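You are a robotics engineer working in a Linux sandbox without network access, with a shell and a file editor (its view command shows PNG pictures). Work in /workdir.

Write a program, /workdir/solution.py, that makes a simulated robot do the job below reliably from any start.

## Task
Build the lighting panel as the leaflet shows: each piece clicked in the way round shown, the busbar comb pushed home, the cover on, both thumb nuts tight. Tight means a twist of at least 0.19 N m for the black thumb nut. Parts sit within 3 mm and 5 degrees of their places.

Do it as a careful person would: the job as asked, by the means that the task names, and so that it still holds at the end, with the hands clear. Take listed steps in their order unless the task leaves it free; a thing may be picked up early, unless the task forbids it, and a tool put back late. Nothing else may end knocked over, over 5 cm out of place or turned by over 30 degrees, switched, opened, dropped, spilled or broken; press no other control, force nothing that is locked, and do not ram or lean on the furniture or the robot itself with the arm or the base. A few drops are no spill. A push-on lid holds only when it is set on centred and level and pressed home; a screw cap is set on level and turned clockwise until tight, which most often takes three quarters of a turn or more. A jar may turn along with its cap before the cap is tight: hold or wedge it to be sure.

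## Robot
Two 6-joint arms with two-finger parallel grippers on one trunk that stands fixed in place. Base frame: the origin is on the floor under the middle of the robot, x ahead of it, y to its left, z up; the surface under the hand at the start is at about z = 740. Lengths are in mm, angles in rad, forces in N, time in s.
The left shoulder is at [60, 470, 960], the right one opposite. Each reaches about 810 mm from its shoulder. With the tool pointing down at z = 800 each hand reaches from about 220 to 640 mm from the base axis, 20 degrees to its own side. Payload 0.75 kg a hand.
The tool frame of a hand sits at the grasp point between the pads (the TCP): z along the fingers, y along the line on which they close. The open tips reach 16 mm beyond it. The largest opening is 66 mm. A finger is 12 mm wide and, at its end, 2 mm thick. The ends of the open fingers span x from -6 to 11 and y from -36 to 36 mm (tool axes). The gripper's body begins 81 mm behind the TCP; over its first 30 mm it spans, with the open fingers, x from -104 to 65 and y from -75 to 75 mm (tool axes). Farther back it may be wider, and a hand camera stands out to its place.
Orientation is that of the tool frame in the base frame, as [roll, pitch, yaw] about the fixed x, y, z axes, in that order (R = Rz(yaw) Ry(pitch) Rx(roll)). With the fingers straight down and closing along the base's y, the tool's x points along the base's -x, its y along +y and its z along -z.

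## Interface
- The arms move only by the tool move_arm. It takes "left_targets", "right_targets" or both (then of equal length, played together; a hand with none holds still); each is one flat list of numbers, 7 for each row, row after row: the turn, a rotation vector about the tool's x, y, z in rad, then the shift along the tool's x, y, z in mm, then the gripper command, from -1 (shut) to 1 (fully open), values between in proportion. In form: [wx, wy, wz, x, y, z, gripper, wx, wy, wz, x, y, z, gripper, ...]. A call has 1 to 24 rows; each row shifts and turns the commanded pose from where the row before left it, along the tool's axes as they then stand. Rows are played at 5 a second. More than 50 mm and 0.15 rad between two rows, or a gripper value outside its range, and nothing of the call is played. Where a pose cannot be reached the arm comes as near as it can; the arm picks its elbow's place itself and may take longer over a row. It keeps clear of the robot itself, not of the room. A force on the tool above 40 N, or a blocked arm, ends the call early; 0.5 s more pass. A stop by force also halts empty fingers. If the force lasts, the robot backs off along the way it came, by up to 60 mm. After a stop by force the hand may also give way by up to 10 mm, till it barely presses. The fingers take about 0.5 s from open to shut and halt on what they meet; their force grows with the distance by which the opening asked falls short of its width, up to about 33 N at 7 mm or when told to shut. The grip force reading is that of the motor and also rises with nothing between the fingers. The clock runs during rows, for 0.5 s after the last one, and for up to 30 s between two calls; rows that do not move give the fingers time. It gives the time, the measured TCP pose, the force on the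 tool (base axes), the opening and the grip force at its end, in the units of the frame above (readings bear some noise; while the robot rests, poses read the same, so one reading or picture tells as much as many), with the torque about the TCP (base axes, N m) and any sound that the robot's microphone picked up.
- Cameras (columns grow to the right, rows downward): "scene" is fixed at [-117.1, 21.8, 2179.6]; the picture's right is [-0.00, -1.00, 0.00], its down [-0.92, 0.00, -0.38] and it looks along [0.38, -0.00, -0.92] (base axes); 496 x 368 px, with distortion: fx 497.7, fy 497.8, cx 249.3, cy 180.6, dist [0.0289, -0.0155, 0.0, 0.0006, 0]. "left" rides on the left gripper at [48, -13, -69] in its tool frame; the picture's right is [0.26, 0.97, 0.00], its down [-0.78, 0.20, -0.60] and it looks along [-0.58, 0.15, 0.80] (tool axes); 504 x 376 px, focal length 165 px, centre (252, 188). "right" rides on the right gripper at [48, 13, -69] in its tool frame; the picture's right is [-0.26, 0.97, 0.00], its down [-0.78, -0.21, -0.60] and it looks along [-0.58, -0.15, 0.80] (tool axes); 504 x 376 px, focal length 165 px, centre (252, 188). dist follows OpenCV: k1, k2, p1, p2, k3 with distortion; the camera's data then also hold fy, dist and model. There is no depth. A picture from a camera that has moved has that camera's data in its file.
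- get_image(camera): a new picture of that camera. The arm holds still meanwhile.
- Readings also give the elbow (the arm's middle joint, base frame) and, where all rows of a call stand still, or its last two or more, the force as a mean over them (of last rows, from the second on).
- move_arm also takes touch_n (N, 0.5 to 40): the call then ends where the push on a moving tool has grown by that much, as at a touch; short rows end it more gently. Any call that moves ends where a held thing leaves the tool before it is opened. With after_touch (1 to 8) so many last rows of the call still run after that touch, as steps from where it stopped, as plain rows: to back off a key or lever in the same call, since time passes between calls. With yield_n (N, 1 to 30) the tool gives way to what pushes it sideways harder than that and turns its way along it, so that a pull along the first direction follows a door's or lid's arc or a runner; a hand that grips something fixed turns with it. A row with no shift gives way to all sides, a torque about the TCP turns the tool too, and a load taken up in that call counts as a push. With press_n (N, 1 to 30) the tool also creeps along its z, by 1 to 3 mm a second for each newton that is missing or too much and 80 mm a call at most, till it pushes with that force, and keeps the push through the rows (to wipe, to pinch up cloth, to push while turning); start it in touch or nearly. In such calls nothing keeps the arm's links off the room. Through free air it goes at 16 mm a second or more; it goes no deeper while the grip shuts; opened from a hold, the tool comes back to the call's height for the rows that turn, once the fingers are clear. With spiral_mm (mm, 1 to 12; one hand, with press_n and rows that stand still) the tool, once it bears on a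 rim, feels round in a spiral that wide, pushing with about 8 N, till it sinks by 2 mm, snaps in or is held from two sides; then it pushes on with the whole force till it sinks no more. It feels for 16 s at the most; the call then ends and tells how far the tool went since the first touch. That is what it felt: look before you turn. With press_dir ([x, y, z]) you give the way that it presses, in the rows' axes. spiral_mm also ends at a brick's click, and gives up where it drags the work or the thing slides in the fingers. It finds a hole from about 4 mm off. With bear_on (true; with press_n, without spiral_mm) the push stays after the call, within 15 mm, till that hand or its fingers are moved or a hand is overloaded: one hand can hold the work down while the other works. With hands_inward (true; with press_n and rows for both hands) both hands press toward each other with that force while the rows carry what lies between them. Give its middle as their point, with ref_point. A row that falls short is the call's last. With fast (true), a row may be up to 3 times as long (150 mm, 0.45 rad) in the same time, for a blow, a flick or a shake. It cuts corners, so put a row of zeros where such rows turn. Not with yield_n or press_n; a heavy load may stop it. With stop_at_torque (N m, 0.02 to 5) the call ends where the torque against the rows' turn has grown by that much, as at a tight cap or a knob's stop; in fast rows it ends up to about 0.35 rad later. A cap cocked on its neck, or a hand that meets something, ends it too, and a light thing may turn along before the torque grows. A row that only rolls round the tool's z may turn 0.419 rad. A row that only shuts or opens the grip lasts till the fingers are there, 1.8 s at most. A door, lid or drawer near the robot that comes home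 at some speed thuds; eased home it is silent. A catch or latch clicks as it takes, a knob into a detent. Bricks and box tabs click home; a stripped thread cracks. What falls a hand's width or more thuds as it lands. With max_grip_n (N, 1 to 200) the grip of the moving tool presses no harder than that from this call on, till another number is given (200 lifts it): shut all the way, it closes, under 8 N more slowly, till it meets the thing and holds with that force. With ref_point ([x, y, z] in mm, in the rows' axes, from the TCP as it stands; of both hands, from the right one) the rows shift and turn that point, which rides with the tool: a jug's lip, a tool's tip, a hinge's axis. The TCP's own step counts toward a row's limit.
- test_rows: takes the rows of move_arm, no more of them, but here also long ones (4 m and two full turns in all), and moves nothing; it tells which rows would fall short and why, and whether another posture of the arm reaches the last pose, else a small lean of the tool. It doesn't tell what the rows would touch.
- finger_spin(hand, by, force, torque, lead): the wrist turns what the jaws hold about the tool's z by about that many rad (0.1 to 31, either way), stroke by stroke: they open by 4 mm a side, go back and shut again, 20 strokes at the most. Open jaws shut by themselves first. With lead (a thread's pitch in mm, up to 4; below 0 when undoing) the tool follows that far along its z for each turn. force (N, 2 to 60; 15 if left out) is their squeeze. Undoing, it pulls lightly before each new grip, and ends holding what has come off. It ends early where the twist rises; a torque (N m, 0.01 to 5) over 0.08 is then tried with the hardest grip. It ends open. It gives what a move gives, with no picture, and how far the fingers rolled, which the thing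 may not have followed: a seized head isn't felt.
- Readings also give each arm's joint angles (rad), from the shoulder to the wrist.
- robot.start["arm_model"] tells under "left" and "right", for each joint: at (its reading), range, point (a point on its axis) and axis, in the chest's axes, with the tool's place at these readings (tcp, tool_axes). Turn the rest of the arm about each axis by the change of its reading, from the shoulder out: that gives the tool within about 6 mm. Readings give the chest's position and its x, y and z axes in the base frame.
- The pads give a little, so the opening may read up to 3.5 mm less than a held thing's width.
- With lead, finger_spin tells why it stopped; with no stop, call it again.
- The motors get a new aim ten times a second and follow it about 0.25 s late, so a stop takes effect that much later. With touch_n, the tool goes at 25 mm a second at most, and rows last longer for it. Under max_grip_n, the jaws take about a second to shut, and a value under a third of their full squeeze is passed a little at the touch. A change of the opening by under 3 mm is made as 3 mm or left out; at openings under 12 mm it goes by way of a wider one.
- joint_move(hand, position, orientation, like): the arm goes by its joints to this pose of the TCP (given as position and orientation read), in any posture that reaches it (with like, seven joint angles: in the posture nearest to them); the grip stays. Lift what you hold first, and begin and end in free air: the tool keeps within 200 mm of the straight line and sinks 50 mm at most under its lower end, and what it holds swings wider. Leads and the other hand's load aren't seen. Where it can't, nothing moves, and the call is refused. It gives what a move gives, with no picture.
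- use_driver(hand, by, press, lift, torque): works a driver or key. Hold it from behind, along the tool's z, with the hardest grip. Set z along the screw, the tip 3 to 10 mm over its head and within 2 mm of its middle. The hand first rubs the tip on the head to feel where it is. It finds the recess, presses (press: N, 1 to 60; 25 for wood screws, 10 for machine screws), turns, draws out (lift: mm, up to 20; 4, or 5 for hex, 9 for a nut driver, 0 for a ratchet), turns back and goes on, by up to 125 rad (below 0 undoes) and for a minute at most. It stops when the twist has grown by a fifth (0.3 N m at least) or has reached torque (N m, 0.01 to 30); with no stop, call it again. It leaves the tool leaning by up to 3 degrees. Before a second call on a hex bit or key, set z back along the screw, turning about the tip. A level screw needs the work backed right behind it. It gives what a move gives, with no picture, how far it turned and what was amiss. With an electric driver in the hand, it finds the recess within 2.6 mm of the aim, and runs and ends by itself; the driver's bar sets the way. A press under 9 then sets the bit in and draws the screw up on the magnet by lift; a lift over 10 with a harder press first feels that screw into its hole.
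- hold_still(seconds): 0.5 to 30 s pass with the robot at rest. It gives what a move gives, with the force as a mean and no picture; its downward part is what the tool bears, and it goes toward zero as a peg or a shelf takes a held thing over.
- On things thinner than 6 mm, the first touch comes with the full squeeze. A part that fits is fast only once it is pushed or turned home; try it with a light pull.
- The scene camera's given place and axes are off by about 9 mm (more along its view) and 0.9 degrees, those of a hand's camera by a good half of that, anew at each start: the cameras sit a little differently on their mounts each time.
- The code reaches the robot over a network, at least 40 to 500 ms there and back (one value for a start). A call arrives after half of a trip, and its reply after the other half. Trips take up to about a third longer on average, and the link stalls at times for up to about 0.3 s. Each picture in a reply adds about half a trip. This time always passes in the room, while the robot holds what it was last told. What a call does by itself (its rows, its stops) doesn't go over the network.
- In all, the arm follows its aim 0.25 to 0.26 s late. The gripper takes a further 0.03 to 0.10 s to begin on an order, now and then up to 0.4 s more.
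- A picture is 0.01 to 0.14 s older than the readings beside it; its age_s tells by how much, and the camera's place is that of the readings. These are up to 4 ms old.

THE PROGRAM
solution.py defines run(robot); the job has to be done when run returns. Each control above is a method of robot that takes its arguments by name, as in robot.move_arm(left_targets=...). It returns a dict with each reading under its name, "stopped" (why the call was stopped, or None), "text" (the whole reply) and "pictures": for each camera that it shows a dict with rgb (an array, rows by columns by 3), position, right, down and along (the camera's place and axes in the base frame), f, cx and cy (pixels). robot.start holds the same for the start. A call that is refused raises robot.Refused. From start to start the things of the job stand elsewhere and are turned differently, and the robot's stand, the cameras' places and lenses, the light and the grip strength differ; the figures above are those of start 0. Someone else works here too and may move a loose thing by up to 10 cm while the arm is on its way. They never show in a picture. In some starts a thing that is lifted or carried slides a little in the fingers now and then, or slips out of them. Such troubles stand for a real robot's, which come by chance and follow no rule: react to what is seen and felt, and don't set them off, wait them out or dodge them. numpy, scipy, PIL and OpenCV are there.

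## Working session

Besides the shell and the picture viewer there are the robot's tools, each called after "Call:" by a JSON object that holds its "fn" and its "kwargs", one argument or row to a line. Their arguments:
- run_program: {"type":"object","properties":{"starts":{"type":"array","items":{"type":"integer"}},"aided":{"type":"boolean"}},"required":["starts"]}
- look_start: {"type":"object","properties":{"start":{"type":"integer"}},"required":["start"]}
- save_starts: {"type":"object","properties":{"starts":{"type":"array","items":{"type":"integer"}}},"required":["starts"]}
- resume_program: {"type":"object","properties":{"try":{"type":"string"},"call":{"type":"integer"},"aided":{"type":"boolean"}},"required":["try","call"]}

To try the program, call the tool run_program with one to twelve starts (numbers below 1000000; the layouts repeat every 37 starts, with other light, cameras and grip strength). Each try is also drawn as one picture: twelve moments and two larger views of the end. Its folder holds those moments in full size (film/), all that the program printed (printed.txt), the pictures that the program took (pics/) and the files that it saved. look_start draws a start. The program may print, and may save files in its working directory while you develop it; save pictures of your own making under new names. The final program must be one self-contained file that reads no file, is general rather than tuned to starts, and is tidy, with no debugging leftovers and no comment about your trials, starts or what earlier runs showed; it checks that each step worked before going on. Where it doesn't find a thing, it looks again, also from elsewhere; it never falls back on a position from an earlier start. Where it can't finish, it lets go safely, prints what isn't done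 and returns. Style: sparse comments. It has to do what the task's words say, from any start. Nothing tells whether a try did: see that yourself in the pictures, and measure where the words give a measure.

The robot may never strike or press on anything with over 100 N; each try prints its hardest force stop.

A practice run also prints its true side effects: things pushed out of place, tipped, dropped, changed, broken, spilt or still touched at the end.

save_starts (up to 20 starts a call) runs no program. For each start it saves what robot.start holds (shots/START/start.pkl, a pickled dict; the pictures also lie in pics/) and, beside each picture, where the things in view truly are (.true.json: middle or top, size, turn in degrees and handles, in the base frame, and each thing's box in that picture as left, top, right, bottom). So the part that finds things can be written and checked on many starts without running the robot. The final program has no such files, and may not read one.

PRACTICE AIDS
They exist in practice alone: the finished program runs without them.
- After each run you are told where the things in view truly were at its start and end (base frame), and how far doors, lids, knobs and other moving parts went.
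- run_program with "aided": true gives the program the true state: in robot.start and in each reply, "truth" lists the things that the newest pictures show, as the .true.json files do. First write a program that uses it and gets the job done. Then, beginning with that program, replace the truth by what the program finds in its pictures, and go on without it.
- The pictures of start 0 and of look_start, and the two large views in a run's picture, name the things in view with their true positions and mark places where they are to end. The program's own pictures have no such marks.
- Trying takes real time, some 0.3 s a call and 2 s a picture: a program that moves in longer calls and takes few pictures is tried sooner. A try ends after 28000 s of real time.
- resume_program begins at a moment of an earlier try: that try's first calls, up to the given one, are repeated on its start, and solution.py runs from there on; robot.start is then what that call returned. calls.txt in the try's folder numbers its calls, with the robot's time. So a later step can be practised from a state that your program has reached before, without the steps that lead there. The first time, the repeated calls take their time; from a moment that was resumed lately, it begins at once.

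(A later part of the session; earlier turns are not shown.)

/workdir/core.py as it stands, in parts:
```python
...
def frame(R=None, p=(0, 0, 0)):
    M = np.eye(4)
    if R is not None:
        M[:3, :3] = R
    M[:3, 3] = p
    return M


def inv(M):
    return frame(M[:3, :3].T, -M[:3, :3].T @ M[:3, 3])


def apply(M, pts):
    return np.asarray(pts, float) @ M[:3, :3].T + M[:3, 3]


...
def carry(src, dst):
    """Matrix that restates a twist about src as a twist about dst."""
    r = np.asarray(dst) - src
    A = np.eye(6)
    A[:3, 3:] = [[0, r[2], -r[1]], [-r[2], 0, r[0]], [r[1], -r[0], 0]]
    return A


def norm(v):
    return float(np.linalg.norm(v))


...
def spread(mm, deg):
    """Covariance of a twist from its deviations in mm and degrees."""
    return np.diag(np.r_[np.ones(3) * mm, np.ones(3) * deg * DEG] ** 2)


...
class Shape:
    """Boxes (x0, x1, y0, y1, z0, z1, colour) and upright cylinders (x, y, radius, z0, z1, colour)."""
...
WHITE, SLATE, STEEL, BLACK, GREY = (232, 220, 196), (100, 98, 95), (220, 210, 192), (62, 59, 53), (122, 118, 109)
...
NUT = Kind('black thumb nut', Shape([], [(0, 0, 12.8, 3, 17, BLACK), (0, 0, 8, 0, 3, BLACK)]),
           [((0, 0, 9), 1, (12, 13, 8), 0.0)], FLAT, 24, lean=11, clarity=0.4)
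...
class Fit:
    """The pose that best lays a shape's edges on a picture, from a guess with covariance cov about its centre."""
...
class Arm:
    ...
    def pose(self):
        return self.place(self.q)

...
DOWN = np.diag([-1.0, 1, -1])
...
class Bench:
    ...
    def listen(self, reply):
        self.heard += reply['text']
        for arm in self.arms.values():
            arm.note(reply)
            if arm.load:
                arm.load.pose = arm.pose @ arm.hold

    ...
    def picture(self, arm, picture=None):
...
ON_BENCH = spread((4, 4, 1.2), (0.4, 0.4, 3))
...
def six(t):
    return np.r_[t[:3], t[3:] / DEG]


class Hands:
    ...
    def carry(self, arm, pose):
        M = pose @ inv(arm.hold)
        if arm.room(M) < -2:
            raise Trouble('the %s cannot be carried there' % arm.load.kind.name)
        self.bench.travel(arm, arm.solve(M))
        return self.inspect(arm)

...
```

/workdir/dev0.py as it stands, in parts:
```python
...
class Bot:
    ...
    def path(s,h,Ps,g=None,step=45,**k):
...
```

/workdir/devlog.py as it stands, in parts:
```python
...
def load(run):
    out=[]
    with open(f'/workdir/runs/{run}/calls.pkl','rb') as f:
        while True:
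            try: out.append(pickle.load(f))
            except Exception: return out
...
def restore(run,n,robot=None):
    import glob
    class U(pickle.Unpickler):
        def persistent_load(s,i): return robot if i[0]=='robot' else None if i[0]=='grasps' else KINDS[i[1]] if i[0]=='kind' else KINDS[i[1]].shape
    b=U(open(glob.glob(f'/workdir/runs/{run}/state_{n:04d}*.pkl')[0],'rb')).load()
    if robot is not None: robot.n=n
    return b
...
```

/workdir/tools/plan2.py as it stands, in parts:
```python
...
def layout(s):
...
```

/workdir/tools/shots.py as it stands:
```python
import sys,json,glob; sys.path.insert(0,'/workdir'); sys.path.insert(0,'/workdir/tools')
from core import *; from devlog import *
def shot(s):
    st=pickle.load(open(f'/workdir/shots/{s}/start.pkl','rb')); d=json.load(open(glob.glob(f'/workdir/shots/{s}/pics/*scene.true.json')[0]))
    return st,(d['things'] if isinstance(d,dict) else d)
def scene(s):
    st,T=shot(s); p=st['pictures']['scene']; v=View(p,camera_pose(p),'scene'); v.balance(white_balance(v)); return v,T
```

```bash
cd /workdir && cat src/92_fit.py devlog.py solution.py; ls tools
```

```text
# ---------------------------------------------------------------- fitting

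FIRM = (8, 15, 20, 24, 28, 32)
SPOTS = np.mgrid[-3:3.1:0.5, -3:3.1:0.5].reshape(2, -1).T


class Seating:
    """Brings a held part into its seat. Offsets and misses are in the base's axes."""

    def __init__(self, hands, arm, seat, lean=np.zeros(3)):
        self.hands, self.bench, self.arm, self.seat, self.lean = hands, hands.bench, arm, seat, lean
        self.local, self.axes = inv(self.bench.survey.base) @ seat, self.bench.survey.base[:3, :3]

    @property
    def foot(self):
        return self.arm.hold[:3, 3]

    @property
    def miss(self):
        t = gap(self.seat, self.arm.pose @ self.arm.hold)
        return np.r_[t[:3] @ self.axes, t[3:] @ self.axes / DEG]

    def tool(self, offset):
        return shifted(self.seat, self.axes @ offset) @ inv(self.arm.hold)

    def sight(self, view=None):
        """Measures the part and the seat in one picture."""
        bench, thing = self.bench, self.arm.load
        view = view or self.hands.inspect(self.arm)
        fit = Fit(view, bench.panel, bench.survey.base, bench.survey.doubt(view), [(thing.shape, thing.pose)])
        SHOW[-1][1].append((bench.panel, fit.pose))
        self.seat = fit.pose @ self.local
        say('   panel', fit.share, six(fit.twist), 'miss', self.miss)

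    def arrive(self, way):
        """Follows the offsets of a way in, looking at each."""
        self.bench.park(self.bench.other(self.arm))
        self.sight(self.hands.carry(self.arm, shifted(self.seat, self.axes @ way[0])))
        for offset in way[1:]:
            self.hover(offset)
            self.sight()
        self.bench.heard = ''

    def hover(self, offset, within=(1.2, 1.2, 2.0)):
        M = self.tool(offset)
        if np.abs(self.miss[3:]).max() > 0.6 or norm(self.miss[:3] - offset) > 14:
            self.arm.line(M)
        self.arm.settle(M, self.foot, np.abs(self.axes @ within), 4)
        say('   hover', np.array(offset), self.miss)

    def bear(self, force, offset, aside=0.8):
        push = self.axes @ (self.lean * aside - Z * force)
        self.arm.bear(self.tool(offset), self.foot, [push / 2, push])
        say('   bear', force, np.array(offset), self.miss, self.arm.force)

    def sink(self, spot):
        """Lowers the part until it rests on something."""
        for _ in range(6):
            goal = self.miss[2] - 5
            self.bear(1.5, (*spot, goal))
            if self.miss[2] > goal + 2:
                break

    def pecks(self, rim, window, tries=7):
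        """Sets the part down at one spot after another; yields whether it has passed the height of the rim."""
        belief, trim = np.exp(-0.5 * (SPOTS ** 2).sum(1) / 1.1 ** 2), np.zeros(2)

        def passes(spots):
            return np.exp(-0.5 * (((spots[..., None, :] - SPOTS) / window) ** 4).sum(-1))

        for k in range(tries):
            spot = SPOTS[(passes(SPOTS) @ belief).argmax()]
            self.hover((*spot, rim + 3), (0.9, 0.8, 2.0))
            self.arm.nudge(self.seat[:3, 3] + self.axes @ (*spot, rim - 2), self.foot)
            say('   nudged', self.miss)
            self.sink(spot + trim)
            yield self.miss[2] < rim - 2.6
            belief *= 1 - 0.9 * passes(self.miss[:2])
            trim = np.clip(trim + 0.5 * (spot - self.miss[:2]), -1.5, 1.5)
            self.arm.relax()
            if k % 2:
                self.hover((*spot, rim + 4))
                self.sight()

    def click(self):
        """Presses ever harder, and a little towards the neighbour, until the part snaps in."""
        for force in (2, *FIRM):
            if 'snap' not in self.bench.heard and (force > 2 or self.miss[0] * self.lean[0] < -0.7):
                self.bear(force, np.clip(self.miss[:3], (-1, -0.5, -20), (0, 0.5, 20)), 3 + 0.05 * force)
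        return 'snap' in self.bench.heard

    def give_up(self, offset):
        self.arm.line(self.tool((*self.miss[:2], offset[2])))
        raise Trouble('the %s did not go in' % self.arm.load.kind.name)


def way_in(kind):
    if kind in (NEUTRAL, EARTH):
        return [(0, 0, 20), (0, 0, 9)]
    if kind is STOP:
        return [(4, 0, 75), (2.5, 0, 55), (1.5, 0, 10)]
    return [(7 if kind is BLANK else 12, 0, 20), (2.5, 0, 10)]


COMB_SHELF = np.array([0, -61, 14])


class Fitter:
    """Does the job, step by step."""

    def __init__(self, robot):
        self.bench = Bench(robot)
        self.hands = Hands(self.bench)
        self.grasps = {}

    @property
    def step(self):
        return len(self.bench.fitted)

    def plan(self, kind, at, failures):
        bench = self.bench
        if bench.short(kind) > 0:
            bench.search(near=bench.lost)
        if not self.grasps.get(kind):
            self.grasps[kind] = Grasps(kind, bench.arms.values())
        things = [t for t in bench.loose if t.kind is kind]
        held = [t for t in things if any(arm.load is t for arm in bench.arms.values())]
        seat = bench.survey.base @ frame(p=COMB_SHELF if kind is COMB else at)
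        plan = min((Plan(bench, thing, self.grasps[kind], seat, failures) for thing in held or things), key=lambda p: p.cost, default=None)
        if not plan or not plan.moves:
            raise Trouble('found no way to bring the %s' % kind.name)
        return plan

    def mount(self, thing):
        bench = self.bench
        bench.loose.remove(thing)
        bench.panel = bench.panel.plus(thing.shape, STEPS[self.step][1])
        bench.fitted.append(thing.kind)

    def clip(self, arm, thing, grasp, seat):
        kind, way, on_rail = thing.kind, way_in(thing.kind), thing.kind not in (NEUTRAL, EARTH)
        seating = Seating(self.hands, arm, seat, -X * on_rail)
        seating.arrive(way)
        for k, sunk in enumerate(seating.pecks(4.8, (3.0, 1.0) if on_rail else (0.9, 0.9))):
            if (sunk or k > 2) and seating.click() or (sunk and not on_rail):
                break
        else:
            seating.give_up(way[0])
        self.hands.release(arm, 9)
        for _ in range(2):
            if self.bench.heard.rfind('snap') <= self.bench.heard.rfind('pop'):
                top = kind.shape.bounds[1, 2]
                self.hands.press(seating.local[:3, 3] + ((0, 10, 68) if top > 60 else (0, 0, top)), -Z, attitudes((0, 12, 24)), 0, FIRM)
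        if self.bench.heard.rfind('snap') <= self.bench.heard.rfind('pop'):
            raise Trouble('the %s did not click in' % kind.name)
        self.mount(thing)

    def comb(self, arm, thing, grasp, seat):
        seating = Seating(self.hands, arm, seat)
        seating.arrive([(0, 0, 45), (0, 0, 10)])
        if not any(seating.pecks(5.0, (0.9, 3.0))):
            seating.give_up((0, 0, 45))
        self.hands.release(arm, 6)
        leans = [rot(X * a * DEG) @ rot(Z * s * np.pi / 2) @ DOWN for a in (25, 35, 45, 55) for s in BOTH]
        home = STEPS[self.step][1]
        arm = self.hands.press(COMB_SHELF + (0, -17, 6), Y, leans, 46, (8, 14, 20), home[1] - COMB_SHELF[1] + 3)
        miss = self.placed(arm, thing.kind, home)
        if miss is None or norm(miss[:3]) > 2:
            raise Trouble('the comb did not go home')
        self.mount(thing)

    def placed(self, arm, kind, at):
        """How far a part is seen to be from its place on the panel, in mm and degrees, or None."""
        bench = self.bench
        view, local = bench.picture(arm), frame(p=at)
        base = Fit(view, bench.panel, bench.survey.base, bench.survey.doubt(view), [(kind.shape, bench.survey.base @ local)]).pose
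        fit = Fit(view, kind.shape, base @ local, spread(2.5, 1.5), [(bench.panel, base)])
        SHOW.append((view, [(kind.shape, fit.pose), (bench.panel, base)]))
        say('   placed', fit.share, six(gap(local, inv(base) @ fit.pose)))
        return six(gap(local, inv(base) @ fit.pose)) if fit.share > 0.35 else None

    def cover(self, arm, thing, grasp, seat):
        seating = Seating(self.hands, arm, seat)
        seating.arrive([(0, 0, 50), (0, 0, 36)])
        for sunk in seating.pecks(22.0, (0.8, 0.8)):
            if seating.miss[2] < 2.5:
                break
        else:
            seating.give_up((0, 0, 50))
        self.hands.release(arm, 9)
        self.placed(arm, COVER, STEPS[self.step][1])
        self.mount(thing)

    def recover(self):
        for arm in self.bench.arms.values():
            if arm.emptied:
                self.bench.forget(arm.load)
                arm.load = None
            if arm.adrift:
                arm.push(Z * 30)

    def advance(self):
        """Does the next step."""
        step, failures = self.step, []
        kind, at = STEPS[step]
        acts = {'take': self.hands.take, 'set': self.hands.lay, 'pass': self.hands.receive,
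                'fit': {COMB: self.comb, COVER: self.cover}.get(kind, self.clip)}
        for attempt in range(16):
            plan = self.plan(kind, at, failures)
            what, arm, k, pose = plan.moves[0]
            grasp = plan.grasps.pose[k], plan.grasps.width[k], plan.grasps.opening[k]
            say(' ', ' '.join(w + a.hand[0].upper() for w, a, _, _ in plan.moves), k, 'cost', plan.cost, 'call', self.bench.robot.n,
                'tilt', np.arccos(-(pose @ grasp[0])[2, 2]) / DEG, 'room', float(arm.room(pose @ grasp[0])))
            try:
                acts[what](arm, plan.thing, grasp, pose)
            except Trouble as trouble:
                say('TROUBLE', trouble, self.bench.robot.n)
                failures += [(what, arm, grasp[0])] * (not isinstance(trouble, Changed))
                self.recover()
            if self.step > step:
                return
        raise Trouble('the %s could not be fitted' % kind.name)
import sys, pickle, time, traceback, os, numpy as np, cv2
import core
np.set_printoptions(precision=2,suppress=True,linewidth=170)
class Logged:
    def __init__(s,robot):
        s._r=robot; s.start=robot.start; s.Refused=robot.Refused; s.f=open('calls.pkl','wb'); pickle.dump(('start',{},robot.start),s.f); s.n=0; s.last=robot.start
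    def __getattr__(s,name):
        if name.startswith('__'): raise AttributeError(name)
        def call(**k):
            r=getattr(s._r,name)(**k); s.n+=1; s.last=r; pickle.dump((name,k,r),s.f); s.f.flush(); return r
        return call
    def __reduce__(s): return (type(None),())
def load(run):
    out=[]
    with open(f'/workdir/runs/{run}/calls.pkl','rb') as f:
        while True:
            try: out.append(pickle.load(f))
            except Exception: return out
KINDS={k.name:k for k,_ in core.STEPS}
class P(pickle.Pickler):
    def persistent_id(s,o):
        if isinstance(o,Logged): return ('robot',)
        if isinstance(o,core.Grasps): return ('grasps',o.kind.name)
        if isinstance(o,core.Kind): return ('kind',o.name)
        if isinstance(o,core.Shape):
            for k in KINDS.values():
                if k.shape is o: return ('shape',k.name)
def save(b,tag=''):
    with open(f'state_{b.robot.n:04d}{tag}.pkl','wb') as f: P(f).dump(b)
def fitter(robot,run=None,n=0):
    F=core.Fitter.__new__(core.Fitter)
    if run is None: F.__init__(robot); return F
    b=F.bench=restore(run,n,robot); F.hands=core.Hands(b); F.grasps={}
    if not b.used: b.open_up(); b.lost=None
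    b.panel=core.BASE
    for k,at in core.STEPS[:F.step]: b.panel=b.panel.plus(k.shape,at)
    return F
def dump_views(first=0):
    os.makedirs('views',exist_ok=True)
    for i,(v,t) in enumerate(core.SHOW): cv2.imwrite('views/%03d.jpg'%(first+i),draw(v,t,2),[1,85])
    n=first+len(core.SHOW); core.SHOW.clear(); return n
class Tee:
    """full log to a file, short lines to stdout"""
    def __init__(s): s.o=sys.stdout; s.f=open('log.txt','w'); s.buf=''; sys.stdout=s
    def write(s,t):
        s.f.write(t); s.f.flush(); s.buf+=t
        while '\n' in s.buf:
            l,s.buf=s.buf.split('\n',1)
            if not l.startswith(' '): s.o.write(l[:200]+'\n')
    def flush(s): pass
def restore(run,n,robot=None):
    import glob
    class U(pickle.Unpickler):
        def persistent_load(s,i): return robot if i[0]=='robot' else None if i[0]=='grasps' else KINDS[i[1]] if i[0]=='kind' else KINDS[i[1]].shape
    b=U(open(glob.glob(f'/workdir/runs/{run}/state_{n:04d}*.pkl')[0],'rb')).load()
    if robot is not None: robot.n=n
    return b
def truth(r):
    t=r.get('truth',[]); return t['things'] if isinstance(t,dict) else t
def sounds(r):
    return [l for l in r['text'].split('\n') if not l.startswith(('left','right','chest','time_s','truth'))]
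def draw(view,things,s=2,flip=True):
    im=cv2.resize(np.clip(view.rgb,0,255).astype(np.uint8)[:,:,::-1],None,fx=s,fy=s,interpolation=cv2.INTER_CUBIC)
    for i,(sh,pose) in enumerate(things):
        e=core.Edges(view,sh,pose,things[:i]+things[i+1:])
        if not len(e.px): continue
        e.scan(3); r,w=e.match(np.zeros(6),0.9)
        for p,k in zip(e.px,w/e.weight): cv2.circle(im,tuple(np.rint((p+.5)*s-.5).astype(int).tolist()),0 if s<2 else 1,(0,255,0) if k>0.3 else (0,0,255),-1)
    return im[::-1,::-1].copy() if flip and view.hand!='scene' else im
def tile(ims,cols,fn='/workdir/v/a.png'):
    ims=list(ims); h=max(i.shape[0] for i in ims); w=max(i.shape[1] for i in ims)
    ims=[np.pad(i,((0,h-i.shape[0]),(0,w-i.shape[1]),(0,0))) for i in ims]
    while len(ims)%cols: ims.append(ims[0]*0)
    cv2.imwrite(fn,np.vstack([np.hstack(ims[k:k+cols]) for k in range(0,len(ims),cols)]))
def compare(b,T):
    """things vs truth, after removing the common shift"""
    T=[t for t in T if t['name'] in KINDS]; out=[]; d=[]
    for t in T:
        c=np.array(t['centre']); th=min(b.loose,key=lambda x:np.linalg.norm(x.middle-c),default=None); d.append((t,th,th.middle-c))
    m=np.median([x[2] for x in d],axis=0); bad=[]
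    for t,th,e in d:
        if np.linalg.norm(e-m)>9 or th.kind.name!=t['name']: bad.append((t['name'],th.kind.name,(e-m).round()))
    return f'{len(b.loose)} things, shift {m}, bad {bad}'
import sys; sys.path.insert(0,'/workdir')
from core import *
from devlog import *
FROM=('031_start0',926)
def run(robot):
    robot=Logged(robot); Tee(); F=fitter(robot,*FROM); b=F.bench
    try:
        for i in range(6):
            plan=F.plan(NUT,STEPS[15][1],[])
            what, arm, k, pose = plan.moves[0]
            grasp = plan.grasps.pose[k], plan.grasps.width[k], plan.grasps.opening[k]
            say(' ', ' '.join(w + a.hand[0].upper() for w, a, _, _ in plan.moves), k, 'cost', plan.cost,grasp[0])
            if what=='fit': break
            {'take':F.hands.take,'set':F.hands.lay}[what](arm,plan.thing,grasp,pose)
        s=Seating(F.hands,arm,pose); s.arrive([(0,0,32),(0,0,21)]); s.hover((0,0,18),(.7,.7,1.5)); s.sight(); save(b,'_a')
        s.sink((0,0)); s.arm.relax(); s.sight(); save(b,'_b')
        def nut(r): return [(t['centre'],t['yaw'],t['tilt']) for t in truth(r) if 'nut' in t['name'] and t['centre'][2]>760]
        print(' ',nut(robot.last),arm.read)
        for by in (0.6,1.5,3):
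            r=robot.finger_spin(hand=arm.hand,by=by,lead=1.0,torque=0.25); b.listen(r)
            print(' ',by,sounds(r),nut(r),arm.read,arm.width,s.miss,r['time_s'],r[arm.hand+'_torque'])
            b.picture(arm)
    except Exception: print('FAILED',traceback.format_exc()[-900:].replace('\n ','\n.'))
    dump_views(0); print('call',robot.n)
aims.py
base0.py
base2.py
bases.py
body.py
body2.py
body3.py
calls.py
comb2.py
crop.py
ctl.py
det1.py
det2.py
det3.py
dial.py
driver.py
feat.py
fing0.py
fing1.py
fit2.py
fit3.py
fit4.py
fitbase.py
fitparts.py
gt.py
hue.py
lag.py
lag2.py
lag3.py
lead.py
leaf.py
leaf2.py
leaf3.py
mont.py
plan1.py
plan2.py
plan3.py
plot.py
pm.py
pv.py
rel.py
resid.py
shots.py
stiff.py
stiff2.py
stop1.py
t1.py
t2.py
up.py
views.py
z1.py
z2.py
z3.py
z4.py
z5.py
z6.py
```

```bash
cd /workdir && cat runs/032_start0/log.txt | cut -c1-420; ls runs/032_start0 runs/032_start0/views; cat tools/pv.py tools/calls.py; cat shots/0/pics/*scene*.true.json | head -c 2500
```

```text
  takeR fitR 189 cost 1.83 [[-1.   0.  -0.   0. ]
 [ 0.   1.  -0.   0. ]
 [ 0.   0.  -1.  22.2]
 [ 0.   0.   0.   1. ]]
   look 0.48 0.5 1.0 [ 0.6 -0.5 -0.8  0.   0.  -0. ] inf
   in [-0.6 -0.2 -0.7 -0.   0.6  0. ] width 24.8 26.0
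   held 0.38 0.57 [-2.4  4.8 -5.   4.   1.7  0.1] 24.8 inf
  fitR 248 cost 1.45 [[-1.   0.  -0.1 -3.7]
 [ 0.   1.   0.   0.7]
 [ 0.1  0.  -1.  26.8]
 [ 0.   0.   0.   1. ]]
   held 0.6 0.67 [-0.2 -0.2 -0.2  7.9  0.3  1.2] 24.8 inf
   panel 0.55 [ 1.1  1.4 -0.5  0.3 -0.  -0.4] miss [ 1.3 -0.7 30.7 -0.2  7.9  1.4]
   hover [ 0  0 21] [-0.   0.2 20.3  0.1  0.1 -0.2]
   held 0.63 0.64 [-0.   0.1  0.1  0.5  0.   0.2] 24.8 inf
   panel 0.52 [ 1.7  1.4 -0.6  0.2 -0.  -0.6] miss [-0.1  0.1 20.3  0.1  0.7  0.2]
   hover [ 0  0 18] [ 0.1 -1.3 20.  -0.1  0.1 -0.3]
   held 0.65 0.67 [-0.  -0.1 -0.   0.5  0.   0.2] 24.8 inf
   panel 0.52 [ 1.4  1.6 -0.3  0.2 -0.  -0.5] miss [ 0.4 -1.3 19.8 -0.1  0.6 -0.2]
   bear 1.5 [ 0.   0.  14.8] [ 1.6 -1.2  7.7 -0.5 -0.2 -0.3] [5.4 6.8 5.1]
   bear 1.5 [0.  0.  2.7] [-0.  -0.3  6.9 -0.   0.1 -0.1] [-5.7 -6.6  7.4]
   held 0.61 0.63 [-0.   0.2  0.8 -1.1  0.2  0.3] 24.8 inf
   panel 0.53 [ 1.9  1.4 -0.1  0.1 -0.  -0.6] miss [-1.7  0.7  9.9 -0.  -0.5  0.3]
  [([477.0, -47.0, 818.0], -44.0, 10)] [ 0.83  1.15  0.43 -0.08  1.57  2.49]
  0.6 ['fingers rolled: 0.0', 'strokes: 0', 'stopped: the grip shut on nothing'] [([486.0, -51.0, 806.0], -83.0, 85)] [ 0.81  1.14  0.46 -0.09  1.55  2.34] 16.8 [ 8.55 10.86  5.83 -0.27 -1.19  8.15] 1916.2 [-0.02, 0.06, 0.04]
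  1.5 ['fingers rolled: 0.244', 'strokes: 3', 'stopped: the arm has no room for the strokes'] [([490.0, -47.0, 824.0], -125.0, 87)] [ 0.81  1.19  0.32 -0.07  1.62  3.06] 16.8 [ -0.16  10.8   17.64   2.55   1.9  -33.53] 1946.4 [0.0, -0.05, 0.03]
  3 ['fingers rolled: 0.0', 'strokes: 0', 'stopped: the grip shut on nothing'] [([486.0, -45.0, 805.0], -74.0, 50)] [ 0.81  1.16  0.38 -0.07  1.6   2.32] 0.0 [ 5.23 10.3  17.04 -0.72 -0.47  8.87] 1975.3 [-0.03, 0.03, 0.02]
call 962
runs/032_start0:
calls.pkl
calls.txt
film
film.png
log.txt
pics
printed.txt
solution.py
state_0952_a.pkl
state_0956_b.pkl
views

runs/032_start0/views:
000.jpg
001.jpg
002.jpg
003.jpg
004.jpg
005.jpg
import sys; sys.path.insert(0,'/workdir')
from devlog import *
# pv.py RUN OFFSET scale x0 y0 x1 y1 cols call... : raw pictures (rotated 180) taken at or after these calls
run,off,s=sys.argv[1],int(sys.argv[2]),float(sys.argv[3]); x0,y0,x1,y1,cols=map(int,sys.argv[4:9]); L=load(run); ims=[]
for c in map(int,sys.argv[9:]):
    i=next(i for i in range(c-off,len(L)) if L[i][0]=='get_image'); cam=L[i][1]['camera']; im=np.asarray(L[i][2]['pictures'][cam]['rgb'])[:,:,::-1]
    im=cv2.resize((im if cam=='scene' else im[::-1,::-1])[y0:y1,x0:x1],None,fx=s,fy=s,interpolation=cv2.INTER_CUBIC); cv2.putText(im,str(i+off),(5,15),0,.5,(0,255,0)); ims.append(im)
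tile(ims,cols)
import sys; sys.path.insert(0,'/workdir')
from devlog import *
L=load(sys.argv[1]); off=int(sys.argv[2]); a,b=(int(sys.argv[3]),int(sys.argv[4])) if len(sys.argv)>3 else (0,9999)
for i,(n,k,r) in enumerate(L):
    if not a<=i+off<=b: continue
    h='left' if 'left_targets' in k or k.get('hand')=='left' or k.get('camera')=='left' else 'right'
    rows=len(k.get(h+'_targets',[]))//7
    print(i+off,n[:6],h[0],rows,'t%.0f'%r.get('time_s',0),np.round(r.get(h+'_position',[0]),1),'F',np.round(r.get(h+'_ft_force',[0])),'w',r.get(h+'_width'),r.get('stopped') or '',' '.join(s for s in sounds(r) if s.strip() and not s.startswith(('picture','age')))[:200])
{"time_s": 0.0, "things": [{"name": "busbar comb", "centre": [332.0, 77.0, 748.0], "size": [107.0, 26.0, 17.0], "yaw": 89.0, "tilt": 0, "foot_top_z": [740.0, 757.0], "box": [214, 221, 251, 231]}, {"name": "white panel cover", "centre": [408.0, 410.0, 766.0], "size": [286.0, 196.0, 52.0], "yaw": -91.0, "tilt": 0, "foot_top_z": [740.0, 792.0], "box": [70, 169, 171, 236]}, {"name": "blue neutral bar", "centre": [574.0, 322.0, 748.0], "size": [90.0, 16.0, 26.0], "yaw": -150.0, "tilt": 90, "foot_top_z": [740.0, 756.0], "box": [147, 140, 166, 166]}, {"name": "green earth bar", "centre": [698.0, 419.0, 748.0], "size": [90.0, 16.0, 26.0], "yaw": -154.0, "tilt": 90, "foot_top_z": [740.0, 756.0], "box": [121, 106, 138, 132]}, {"name": "red main switch", "centre": [504.0, -431.0, 758.0], "size": [36.0, 82.0, 77.0], "yaw": 16.0, "tilt": 90, "foot_top_z": [740.0, 776.0], "box": [386, 159, 418, 185]}, {"name": "black earth leakage trip", "centre": [407.0, -116.0, 758.0], "size": [36.0, 82.0, 77.0], "yaw": -13.0, "tilt": 90, "foot_top_z": [740.0, 776.0], "box": [282, 190, 312, 217]}, {"name": "green breaker", "centre": [367.0, -265.0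, 778.0], "size": [18.0, 82.0, 77.0], "yaw": -91.0, "tilt": 0, "foot_top_z": [740.0, 817.0], "box": [343, 198, 354, 229]}, {"name": "green breaker", "centre": [597.0, -148.0, 778.0], "size": [18.0, 82.0, 77.0], "yaw": -80.0, "tilt": 0, "foot_top_z": [740.0, 817.0], "box": [299, 130, 311, 159]}, {"name": "yellow breaker", "centre": [398.0, -327.0, 778.0], "size": [18.0, 82.0, 77.0], "yaw": -68.0, "tilt": 0, "foot_top_z": [740.0, 817.0], "box": [358, 190, 379, 220]}, {"name": "blue breaker", "centre": [334.0, -210.0, 778.0], "size": [18.0, 82.0, 77.0], "yaw": -81.0, "tilt": 0, "foot_top_z": [740.0, 817.0], "box": [323, 209, 337, 240]}, {"name": "blue breaker", "centre": [521.0, -268.0, 778.0], "size": [18.0, 82.0, 77.0], "yaw": -107.0, "tilt": 0, "foot_top_z": [740.0, 817.0]}, {"name": "grey time switch", "centre": [634.0, -293.0, 758.0], "size": [36.0, 82.0, 73.0], "yaw": -170.0, "tilt": 90, "foot_top_z": [740.0, 776.0], "box": [334, 120, 364, 146]}, {"name": "white blanking piece", "centre": [320.0, -61.0, 749.0], "size": [18.0, 64.0, 68.0], "yaw": -166.0, "tilt": 90, "foot_top_z": [740.0, 758.0], "box": [266, 216, 291, 244]}, {"name": "black end stop", "centre": [636.0, -68.0, 745.0], "size": [10.0, 52.0, 36.0], "yaw": -52.0, "tilt": 90, "foot_top_z": [740.0, 750.0], "box": [270, 128, 288, 146]}, {"name": "black thumb nut", "centre": [766.0,
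```

```bash
cd /workdir && python3 - <<'E'
import sys; sys.path.insert(0,'/workdir')
from devlog import *
L=load('032_start0')
print([ (i+926) for i,(n,k,r) in enumerate(L) if n=='get_image'])
import json,glob
T=json.load(open(glob.glob('shots/0/pics/*scene*.true.json')[0]))
print([t for t in T['things'] if 'nut' in t['name'] or 'base' in t['name']]); print({k:v for k,v in T.items() if k!='things'})
E
python3 tools/pv.py 032_start0 926 4 160 130 340 280 3 927 935 938 942 946 956
```

```text
[930, 937, 940, 946, 952, 956, 958, 960, 962]
[{'name': 'black thumb nut', 'centre': [766.0, -360.0, 748.0], 'size': [26.0, 26.0, 17.0], 'yaw': 75.0, 'tilt': 0, 'foot_top_z': [740.0, 757.0], 'box': [362, 96, 371, 105]}, {'name': 'black thumb nut', 'centre': [555.0, -335.0, 748.0], 'size': [26.0, 26.0, 17.0], 'yaw': 175.0, 'tilt': 0, 'foot_top_z': [740.0, 757.0], 'box': [362, 154, 370, 162]}]
{'time_s': 0.0}
```

View /workdir/v/a.png

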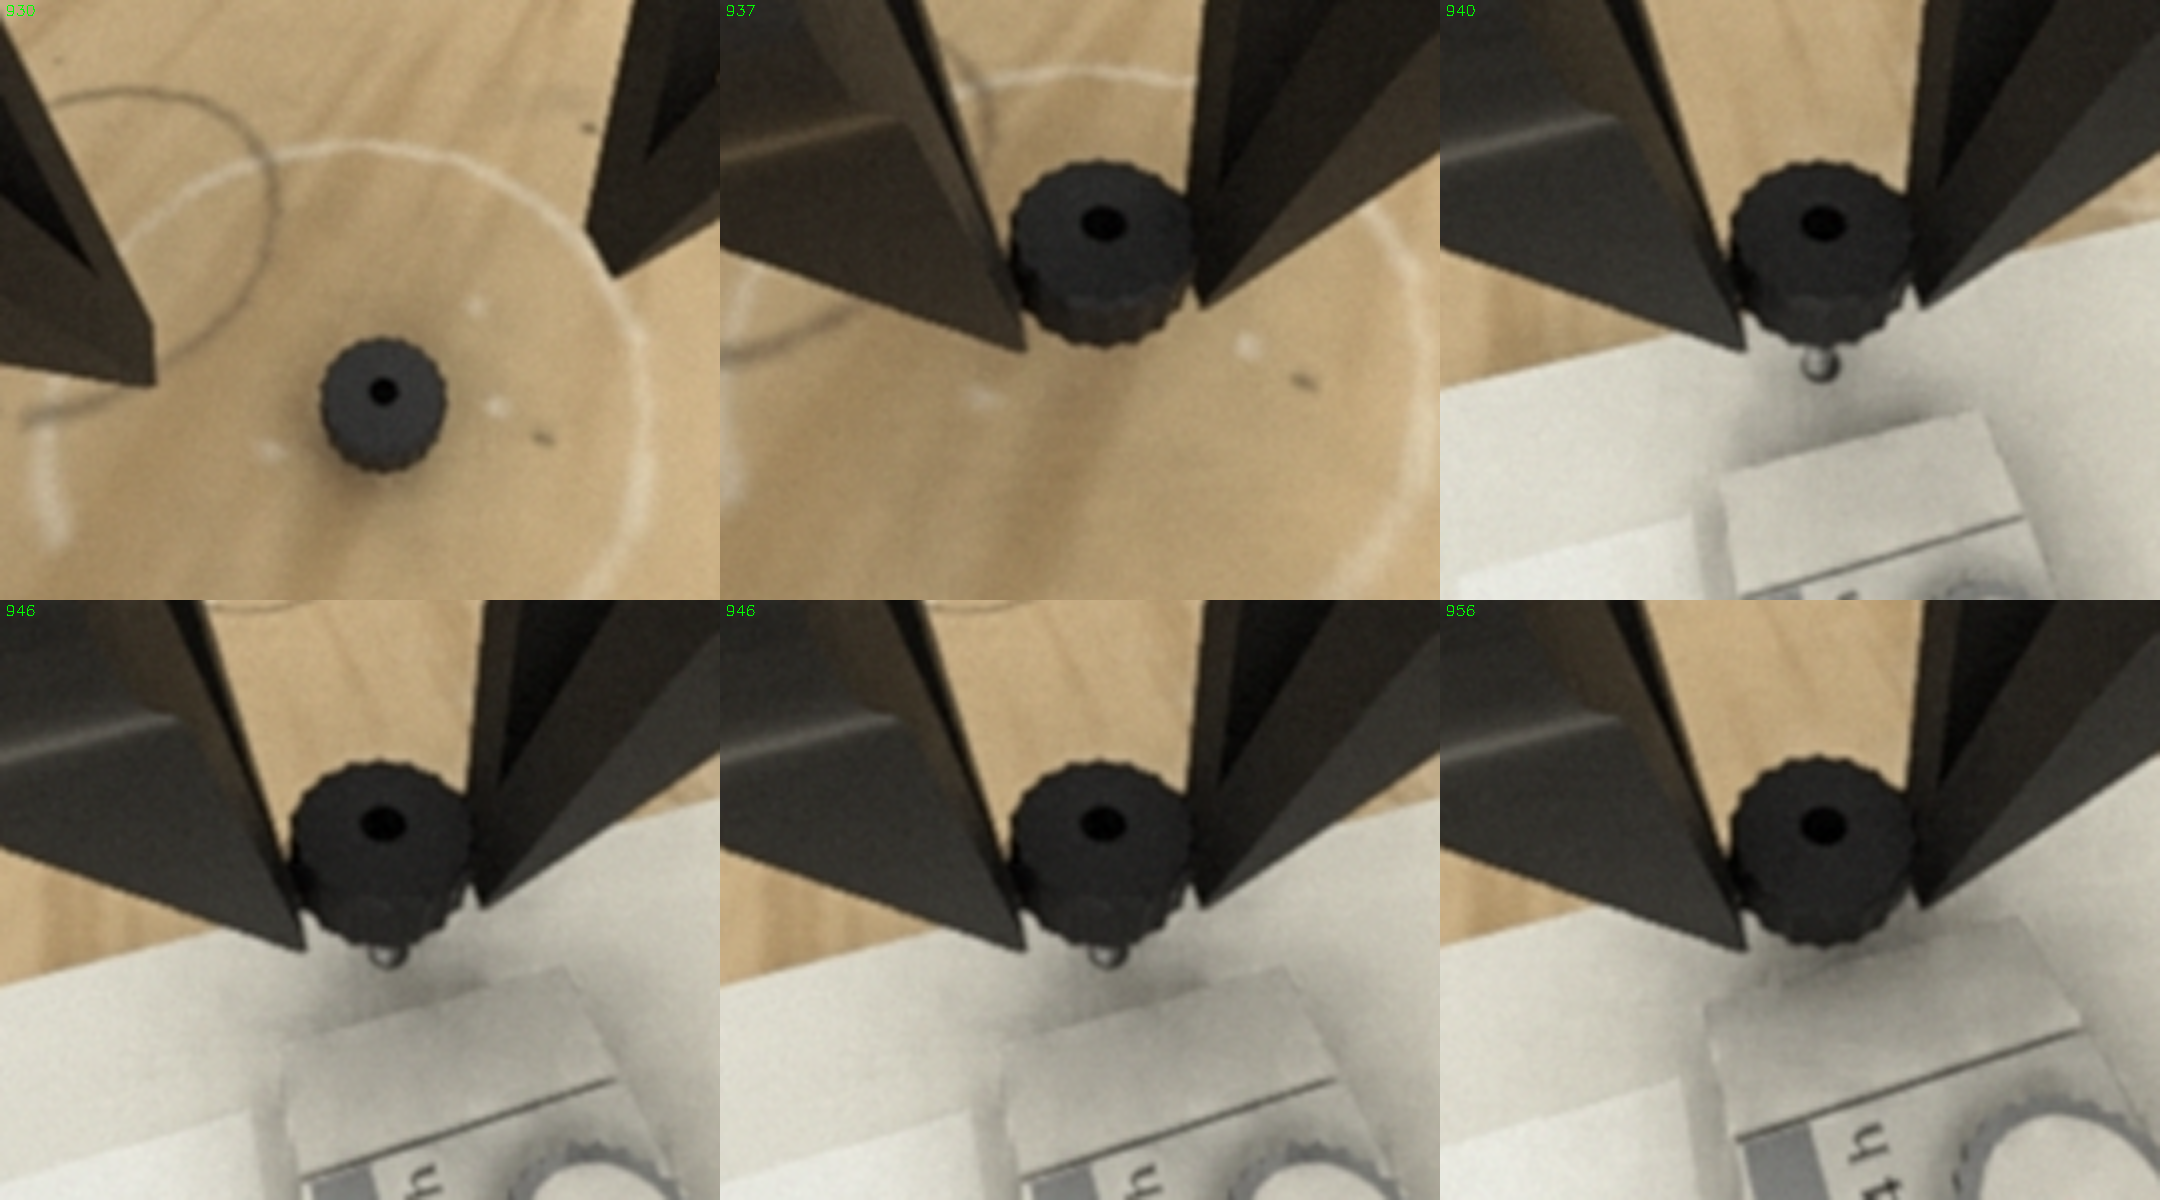

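```bash
cd /workdir && python3 tools/pv.py 032_start0 926 4 160 130 340 280 3 958 960 962
```

```text
(no output)
```

View /workdir/v/a.png

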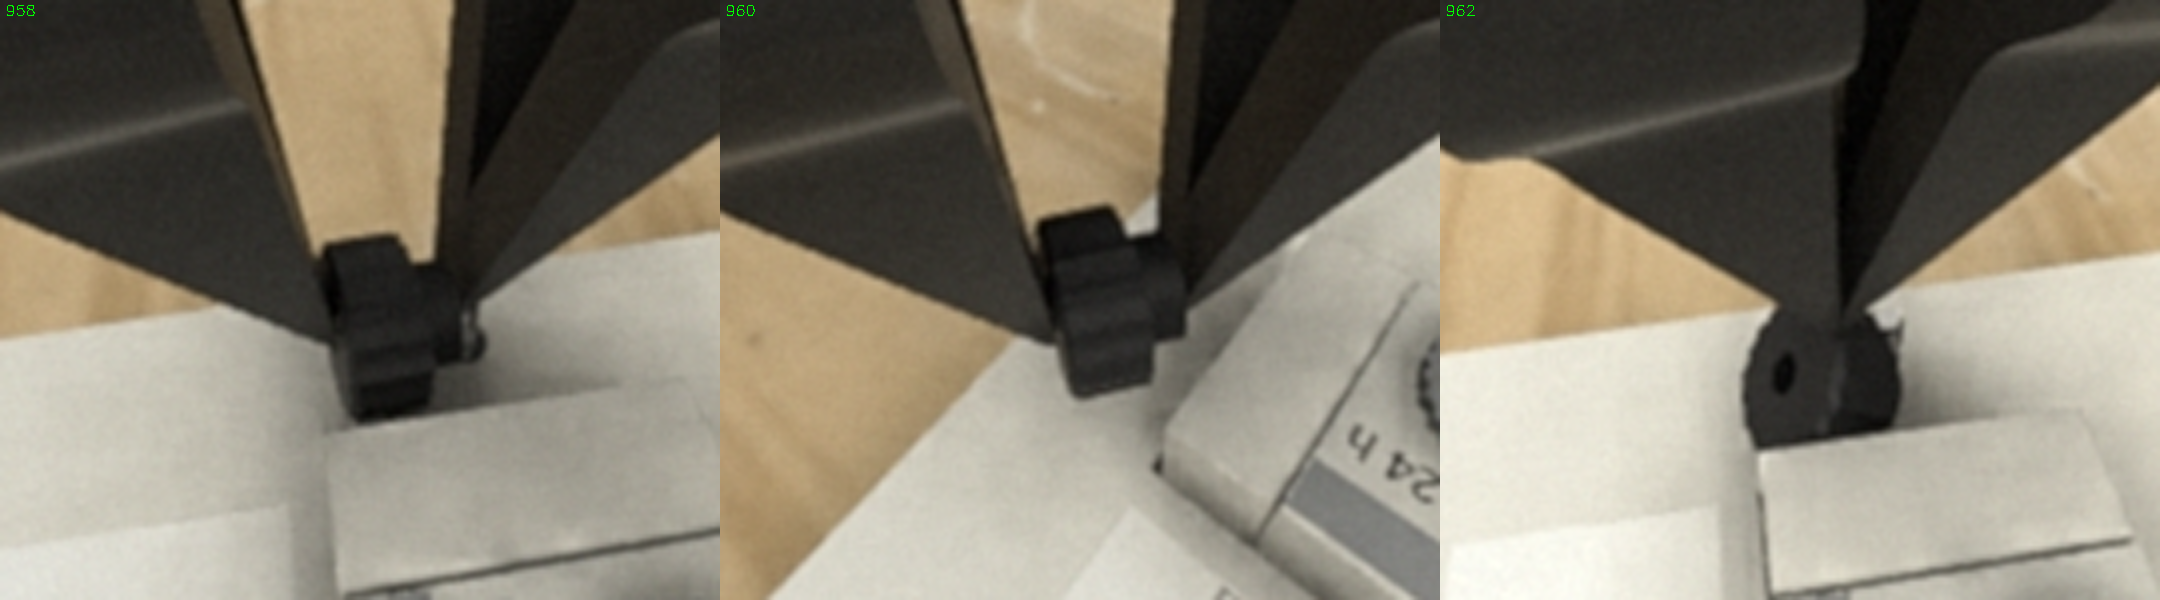

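```bash
cd /workdir && cat > tools/nut1.py <<'E'
import sys; sys.path.insert(0,'/workdir')
from devlog import *; from core import *
L=load('032_start0'); b=restore('031_start0',926); arm=b.arms['right']
def view_at(n):
    for i in range(1,n-926+1): b.listen(L[i][2])
    return b.picture(arm,L[n-926][2]['pictures']['right']),arm.pose
v0,t0=view_at(930); v1,t1=view_at(937); v2,t2=view_at(940); v3,t3=view_at(958); v4,t4=view_at(960)
nut=min([t for t in b.loose if t.kind is NUT],key=lambda t:norm(t.middle-t0[:3,3]))
res=[]
for r in (12.2,12.5,12.8,13.1):
  for z in (4,5,6,7,8):
    sh=Shape([],[(0,0,r,z,17,BLACK),(0,0,7.3,0,z,BLACK),(0,0,3,17,17.1,(10,10,10))])
    f0=Fit(v0,sh,nut.pose,ON_BENCH)
    hold=inv(frame(DOWN,(0,0,22.2)))
    A=carry(t1[:3,3],apply(t1@hold,sh.centre))@np.kron(np.eye(2),t1[:3,:3])
    f1=Fit(v1,sh,t1@hold,A@spread((1.5,.5,1.5),.5)@A.T)
    h=inv(t1)@f1.pose
    print(r,z,'bench %.2f'%f0.share,f0.pose[:3,3],'hand %.2f'%f1.share,h[:3,3],six(f1.twist)[3:])
E
python3 tools/nut1.py
```

```text
12.2 4 bench 0.64 [ 548.96 -330.56  739.83] hand 0.59 [-1.73 -0.52 22.08] [ 0.   -0.05  0.01]
12.2 5 bench 0.65 [ 549.04 -330.77  740.09] hand 0.60 [-1.14 -0.4  21.49] [-0.06 -0.06  0.02]
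12.2 6 bench 0.65 [ 549.1  -330.97  740.33] hand 0.61 [-0.49 -0.2  20.87] [-0.07 -0.05  0.02]
12.2 7 bench 0.65 [ 549.18 -331.19  740.59] hand 0.59 [ 0.12 -0.02 20.3 ] [-0.06 -0.02  0.02]
12.2 8 bench 0.63 [ 549.26 -331.4   740.82] hand 0.57 [ 0.71  0.15 19.79] [-0.04  0.01  0.01]
12.5 4 bench 0.62 [ 548.86 -330.32  739.13] hand 0.56 [-2.15 -0.63 22.76] [ 0.   -0.06  0.01]
12.5 5 bench 0.64 [ 548.9  -330.45  739.29] hand 0.60 [-1.75 -0.56 22.37] [-0.04 -0.07  0.02]
12.5 6 bench 0.65 [ 548.97 -330.64  739.49] hand 0.61 [-1.16 -0.4  21.84] [-0.06 -0.07  0.02]
12.5 7 bench 0.65 [ 549.04 -330.84  739.72] hand 0.60 [-0.56 -0.23 21.32] [-0.06 -0.04  0.02]
12.5 8 bench 0.65 [ 549.11 -331.05  739.95] hand 0.58 [ 0.01 -0.05 20.83] [-0.04 -0.01  0.01]
12.8 4 bench 0.56 [ 548.79 -330.19  738.65] hand 0.46 [-2.02 -0.59 22.98] [-0.03 -0.05  0.  ]
12.8 5 bench 0.58 [ 548.78 -330.17  738.64] hand 0.56 [-2.26 -0.73 23.13] [-0.01 -0.08  0.01]
12.8 6 bench 0.61 [ 548.82 -330.31  738.74] hand 0.59 [-1.82 -0.6  22.79] [-0.04 -0.09  0.01]
12.8 7 bench 0.62 [ 548.87 -330.47  738.87] hand 0.59 [-1.27 -0.45 22.36] [-0.06 -0.08  0.01]
12.8 8 bench 0.63 [ 548.95 -330.67  739.06] hand 0.57 [-0.66 -0.26 21.84] [-0.06 -0.04  0.01]
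13.1 4 bench 0.47 [ 548.55 -329.73  738.6 ] hand 0.32 [-0.59 -0.27 22.2 ] [-0.02 -0.03 -0.  ]
13.1 5 bench 0.50 [ 548.57 -329.8   738.56] hand 0.47 [-2.5 -0.8 23.6] [-0.  -0.1  0. ]
13.1 6 bench 0.53 [ 548.63 -329.93  738.49] hand 0.54 [-2.36 -0.77 23.52] [-0.03 -0.12  0.01]
13.1 7 bench 0.56 [ 548.7  -330.1   738.45] hand 0.56 [-1.94 -0.6  23.3 ] [-0.07 -0.11  0.01]
13.1 8 bench 0.57 [ 548.78 -330.29  738.47] hand 0.55 [-1.36 -0.43 22.87] [-0.06 -0.07  0.01]
```

```bash
cd /workdir && cat tools/plan2.py; python3 - <<'E'
import pickle,numpy as np
from core import *
g=pickle.load(open('gt.pkl','rb')); print(type(g), type(g[0]), g[0].keys() if isinstance(g[0],dict) else len(g[0]))
b=pickle.load(open('base0.pkl','rb')); print(type(b), b[0])
E
```

```text
from shots import *
from multiprocessing import Pool
import collections
GR={}
def layout(s):
    st,T=shot(s); b=restore('023_start0',105)
    for a in b.arms.values(): a.offset=np.zeros(6); a.root=a.shoulder
    v,_=scene(s); B=find_base(v); B=(B.pose if B else None)
    S=[]
    for h in ('left','right'):
        p=st['pictures'][h]; v=View(p,camera_pose(p),h); hide_fingers(v,usual_mount(1 if h=='left' else -1),66); v.balance(white_balance(v)); f=find_base(v)
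        if f: S.append((v,f.pose))
    if B is None: B=S[0][1]
    b.leaflet=find_leaflet(S); b.survey.x[18:]=B[0,3],B[1,3],-np.pi/2; b.loose=[]
    for t in T:
        if t['name'] not in KINDS: continue
        k=KINDS[t['name']]; R=rot(Z*t['yaw']*DEG)
        if t['tilt']: R=R@(rot(X*np.pi/2)@np.eye(3) if k in(NEUTRAL,EARTH) else np.array([[0,0,1],[0,-1,0],[1,0,0.]]))
        b.loose.append(Thing(k,k.resting(R,np.array(t['centre']))))
    b.used=np.vstack([apply(p,sh.corners)[:,:2] for sh,p in b.scenery() if sh is not LEAFLET]).tolist()
    return b
def job(s):
    b=layout(s); out=[]; t0=time.time()
    for kind,at in STEPS:
        g=GR[kind]=GR.get(kind) or Grasps(kind,b.arms.values())
        p=min([Plan(b,th,g,b.survey.base@frame(p=at if kind is not COMB else (0,-60,14))) for th in b.loose if th.kind is kind],key=lambda p:p.cost); m=p.moves; th=p.thing
        if m:
            M=m[-1][3]@g.pose[m[-1][2]]; a=m[-1][1]; t=gap(th.pose,m[0][3])
            out.append(('~%.0f/%.0f'%(abs(t[5])/DEG,norm(t[3:5])/DEG) if kind is not NUT and norm(t)>.01 else '')+''.join(w[0].upper() if a.side>0 else w[0] for w,a,_,_ in m)+'%.0f'%(np.arccos(min(1,-M[2,2]))/DEG)+('!' if a.room(M)<12 else ''))
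        else: out.append('NONE%d(%d%d)'%(len(out),np.isfinite(p.first.min()),np.isfinite(p.seated.min())))
        b.loose.remove(th); b.panel=b.panel.plus(kind.shape,at); b.fitted.append(kind)
    print(s,b.survey.x[18:20].round().astype(int),' '.join(o for o in out if ALL or 'NONE' in o or '~' in o or len(o)>9),'%.0fs'%(time.time()-t0),flush=True)
ALL=len(sys.argv)>1
if __name__=='__main__':
    with Pool(2) as p: p.map(job,list(map(int,sys.argv[1:])) or range(37),1)
<class 'dict'> <class 'list'> 16Traceback (most recent call last):
  File "<stdin>", line 4, in <module>
KeyError: 0
```

```bash
cd /workdir && cat > tools/mklay.py <<'E'
from plan2 import *
def one(s):
    b=layout(s); return s,b.survey.x[18:].copy(),b.leaflet,[(t.kind.name,t.pose) for t in b.loose]
if __name__=='__main__':
    with Pool(2) as p: R=p.map(one,range(37),1)
    pickle.dump(R,open('/workdir/layouts.pkl','wb'))
    for s,x,_,th in R:
        d=[np.hypot(x[0]-60,470-abs(x[1]+k*128.6)) for k in (1,-1)]
        print(s,x[:2].round(),'nut seat dist',np.round(d),[p[:2,3].round().tolist() for n,p in th if 'nut' in n])
E
cd tools && time python3 mklay.py
```

```text
0 [466.  66.] nut seat dist [491. 575.] [[766.0, -360.0], [555.0, -335.0]]
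1 [426. 118.] nut seat dist [429. 587.] [[340.0, -79.0], [259.0, -266.0]]
2 [403. 125.] nut seat dist [405. 579.] [[677.0, -219.0], [283.0, -349.0]]
3 [422. 131.] nut seat dist [418. 591.] [[533.0, -102.0], [437.0, -253.0]]
4 [426.  94.] nut seat dist [442. 569.] [[609.0, -214.0], [674.0, -282.0]]
5 [486.  77.] nut seat dist [501. 597.] [[632.0, -279.0], [686.0, -257.0]]
6 [448. 141.] nut seat dist [437. 600.] [[369.0, -325.0], [695.0, -171.0]]
7 [421.  38.] nut seat dist [472. 524.] [[603.0, -430.0], [287.0, -416.0]]
8 [489.  81.] nut seat dist [502. 602.] [[623.0, -319.0], [622.0, -381.0]]
9 [405.   9.] nut seat dist [479. 492.] [[530.0, -251.0], [585.0, -212.0]]
10 [461.  94.] nut seat dist [471. 592.] [[311.0, -413.0], [582.0, -234.0]]
11 [419. 223.] nut seat dist [378. 520.] [[438.0, -223.0], [607.0, 109.0]]
12 [428. 180.] nut seat dist [402. 557.] [[548.0, -314.0], [247.0, -91.0]]
13 [483.  83.] nut seat dist [496. 599.] [[421.0, -352.0], [513.0, -247.0]]
14 [372. -23.] nut seat dist [480. 446.] [[544.0, -369.0], [468.0, -296.0]]
15 [414. 119.] nut seat dist [418. 581.] [[449.0, -361.0], [334.0, -338.0]]
16 [427. -81.] nut seat dist [560. 450.] [[618.0, -529.0], [604.0, -388.0]]
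17 [423. 144.] nut seat dist [413. 582.] [[659.0, -261.0], [458.0, -65.0]]
18 [455.  63.] nut seat dist [483. 566.] [[329.0, -450.0], [433.0, -407.0]]
19 [412.  89.] nut seat dist [432. 556.] [[567.0, -38.0], [491.0, -434.0]]
20 [433.  21.] nut seat dist [492. 520.] [[445.0, -470.0], [417.0, -326.0]]
21 [427. 110.] nut seat dist [434. 582.] [[574.0, -3.0], [472.0, -173.0]]
22 [ 432. -167.] nut seat dist [569. 411.] [[474.0, -587.0], [580.0, -377.0]]
23 [422. 206.] nut seat dist [387. 535.] [[403.0, -291.0], [491.0, -239.0]]
24 [407. 140.] nut seat dist [401. 575.] [[631.0, -207.0], [523.0, -372.0]]
25 [421. 112.] nut seat dist [428. 580.] [[601.0, -295.0], [452.0, -236.0]]
26 [432.  66.] nut seat dist [462. 552.] [[447.0, -256.0], [391.0, -257.0]]
27 [410. 126.] nut seat dist [411. 584.] [[488.0, -235.0], [416.0, -50.0]]
28 [411. 144.] nut seat dist [403. 574.] [[554.0, -36.0], [608.0, -35.0]]
29 [484. 164.] nut seat dist [460. 607.] [[649.0, 48.0], [496.0, -360.0]]
30 [401.  92.] nut seat dist [422. 551.] [[744.0, -279.0], [375.0, -101.0]]
31 [413. 174.] nut seat dist [391. 552.] [[595.0, -217.0], [623.0, -275.0]]
32 [385.  90.] nut seat dist [411. 540.] [[521.0, -153.0], [432.0, -294.0]]
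33 [416. 110.] nut seat dist [425. 575.] [[588.0, -65.0], [260.0, -371.0]]
34 [396.  97.] nut seat dist [415. 552.] [[605.0, -17.0], [591.0, -262.0]]
35 [436.  98.] nut seat dist [448. 578.] [[616.0, -20.0], [450.0, -369.0]]
36 [382. -25.] nut seat dist [487. 452.] [[604.0, -504.0], [373.0, -287.0]]
real	0m34.539s
user	1m4.526s
sys	0m2.683s
```

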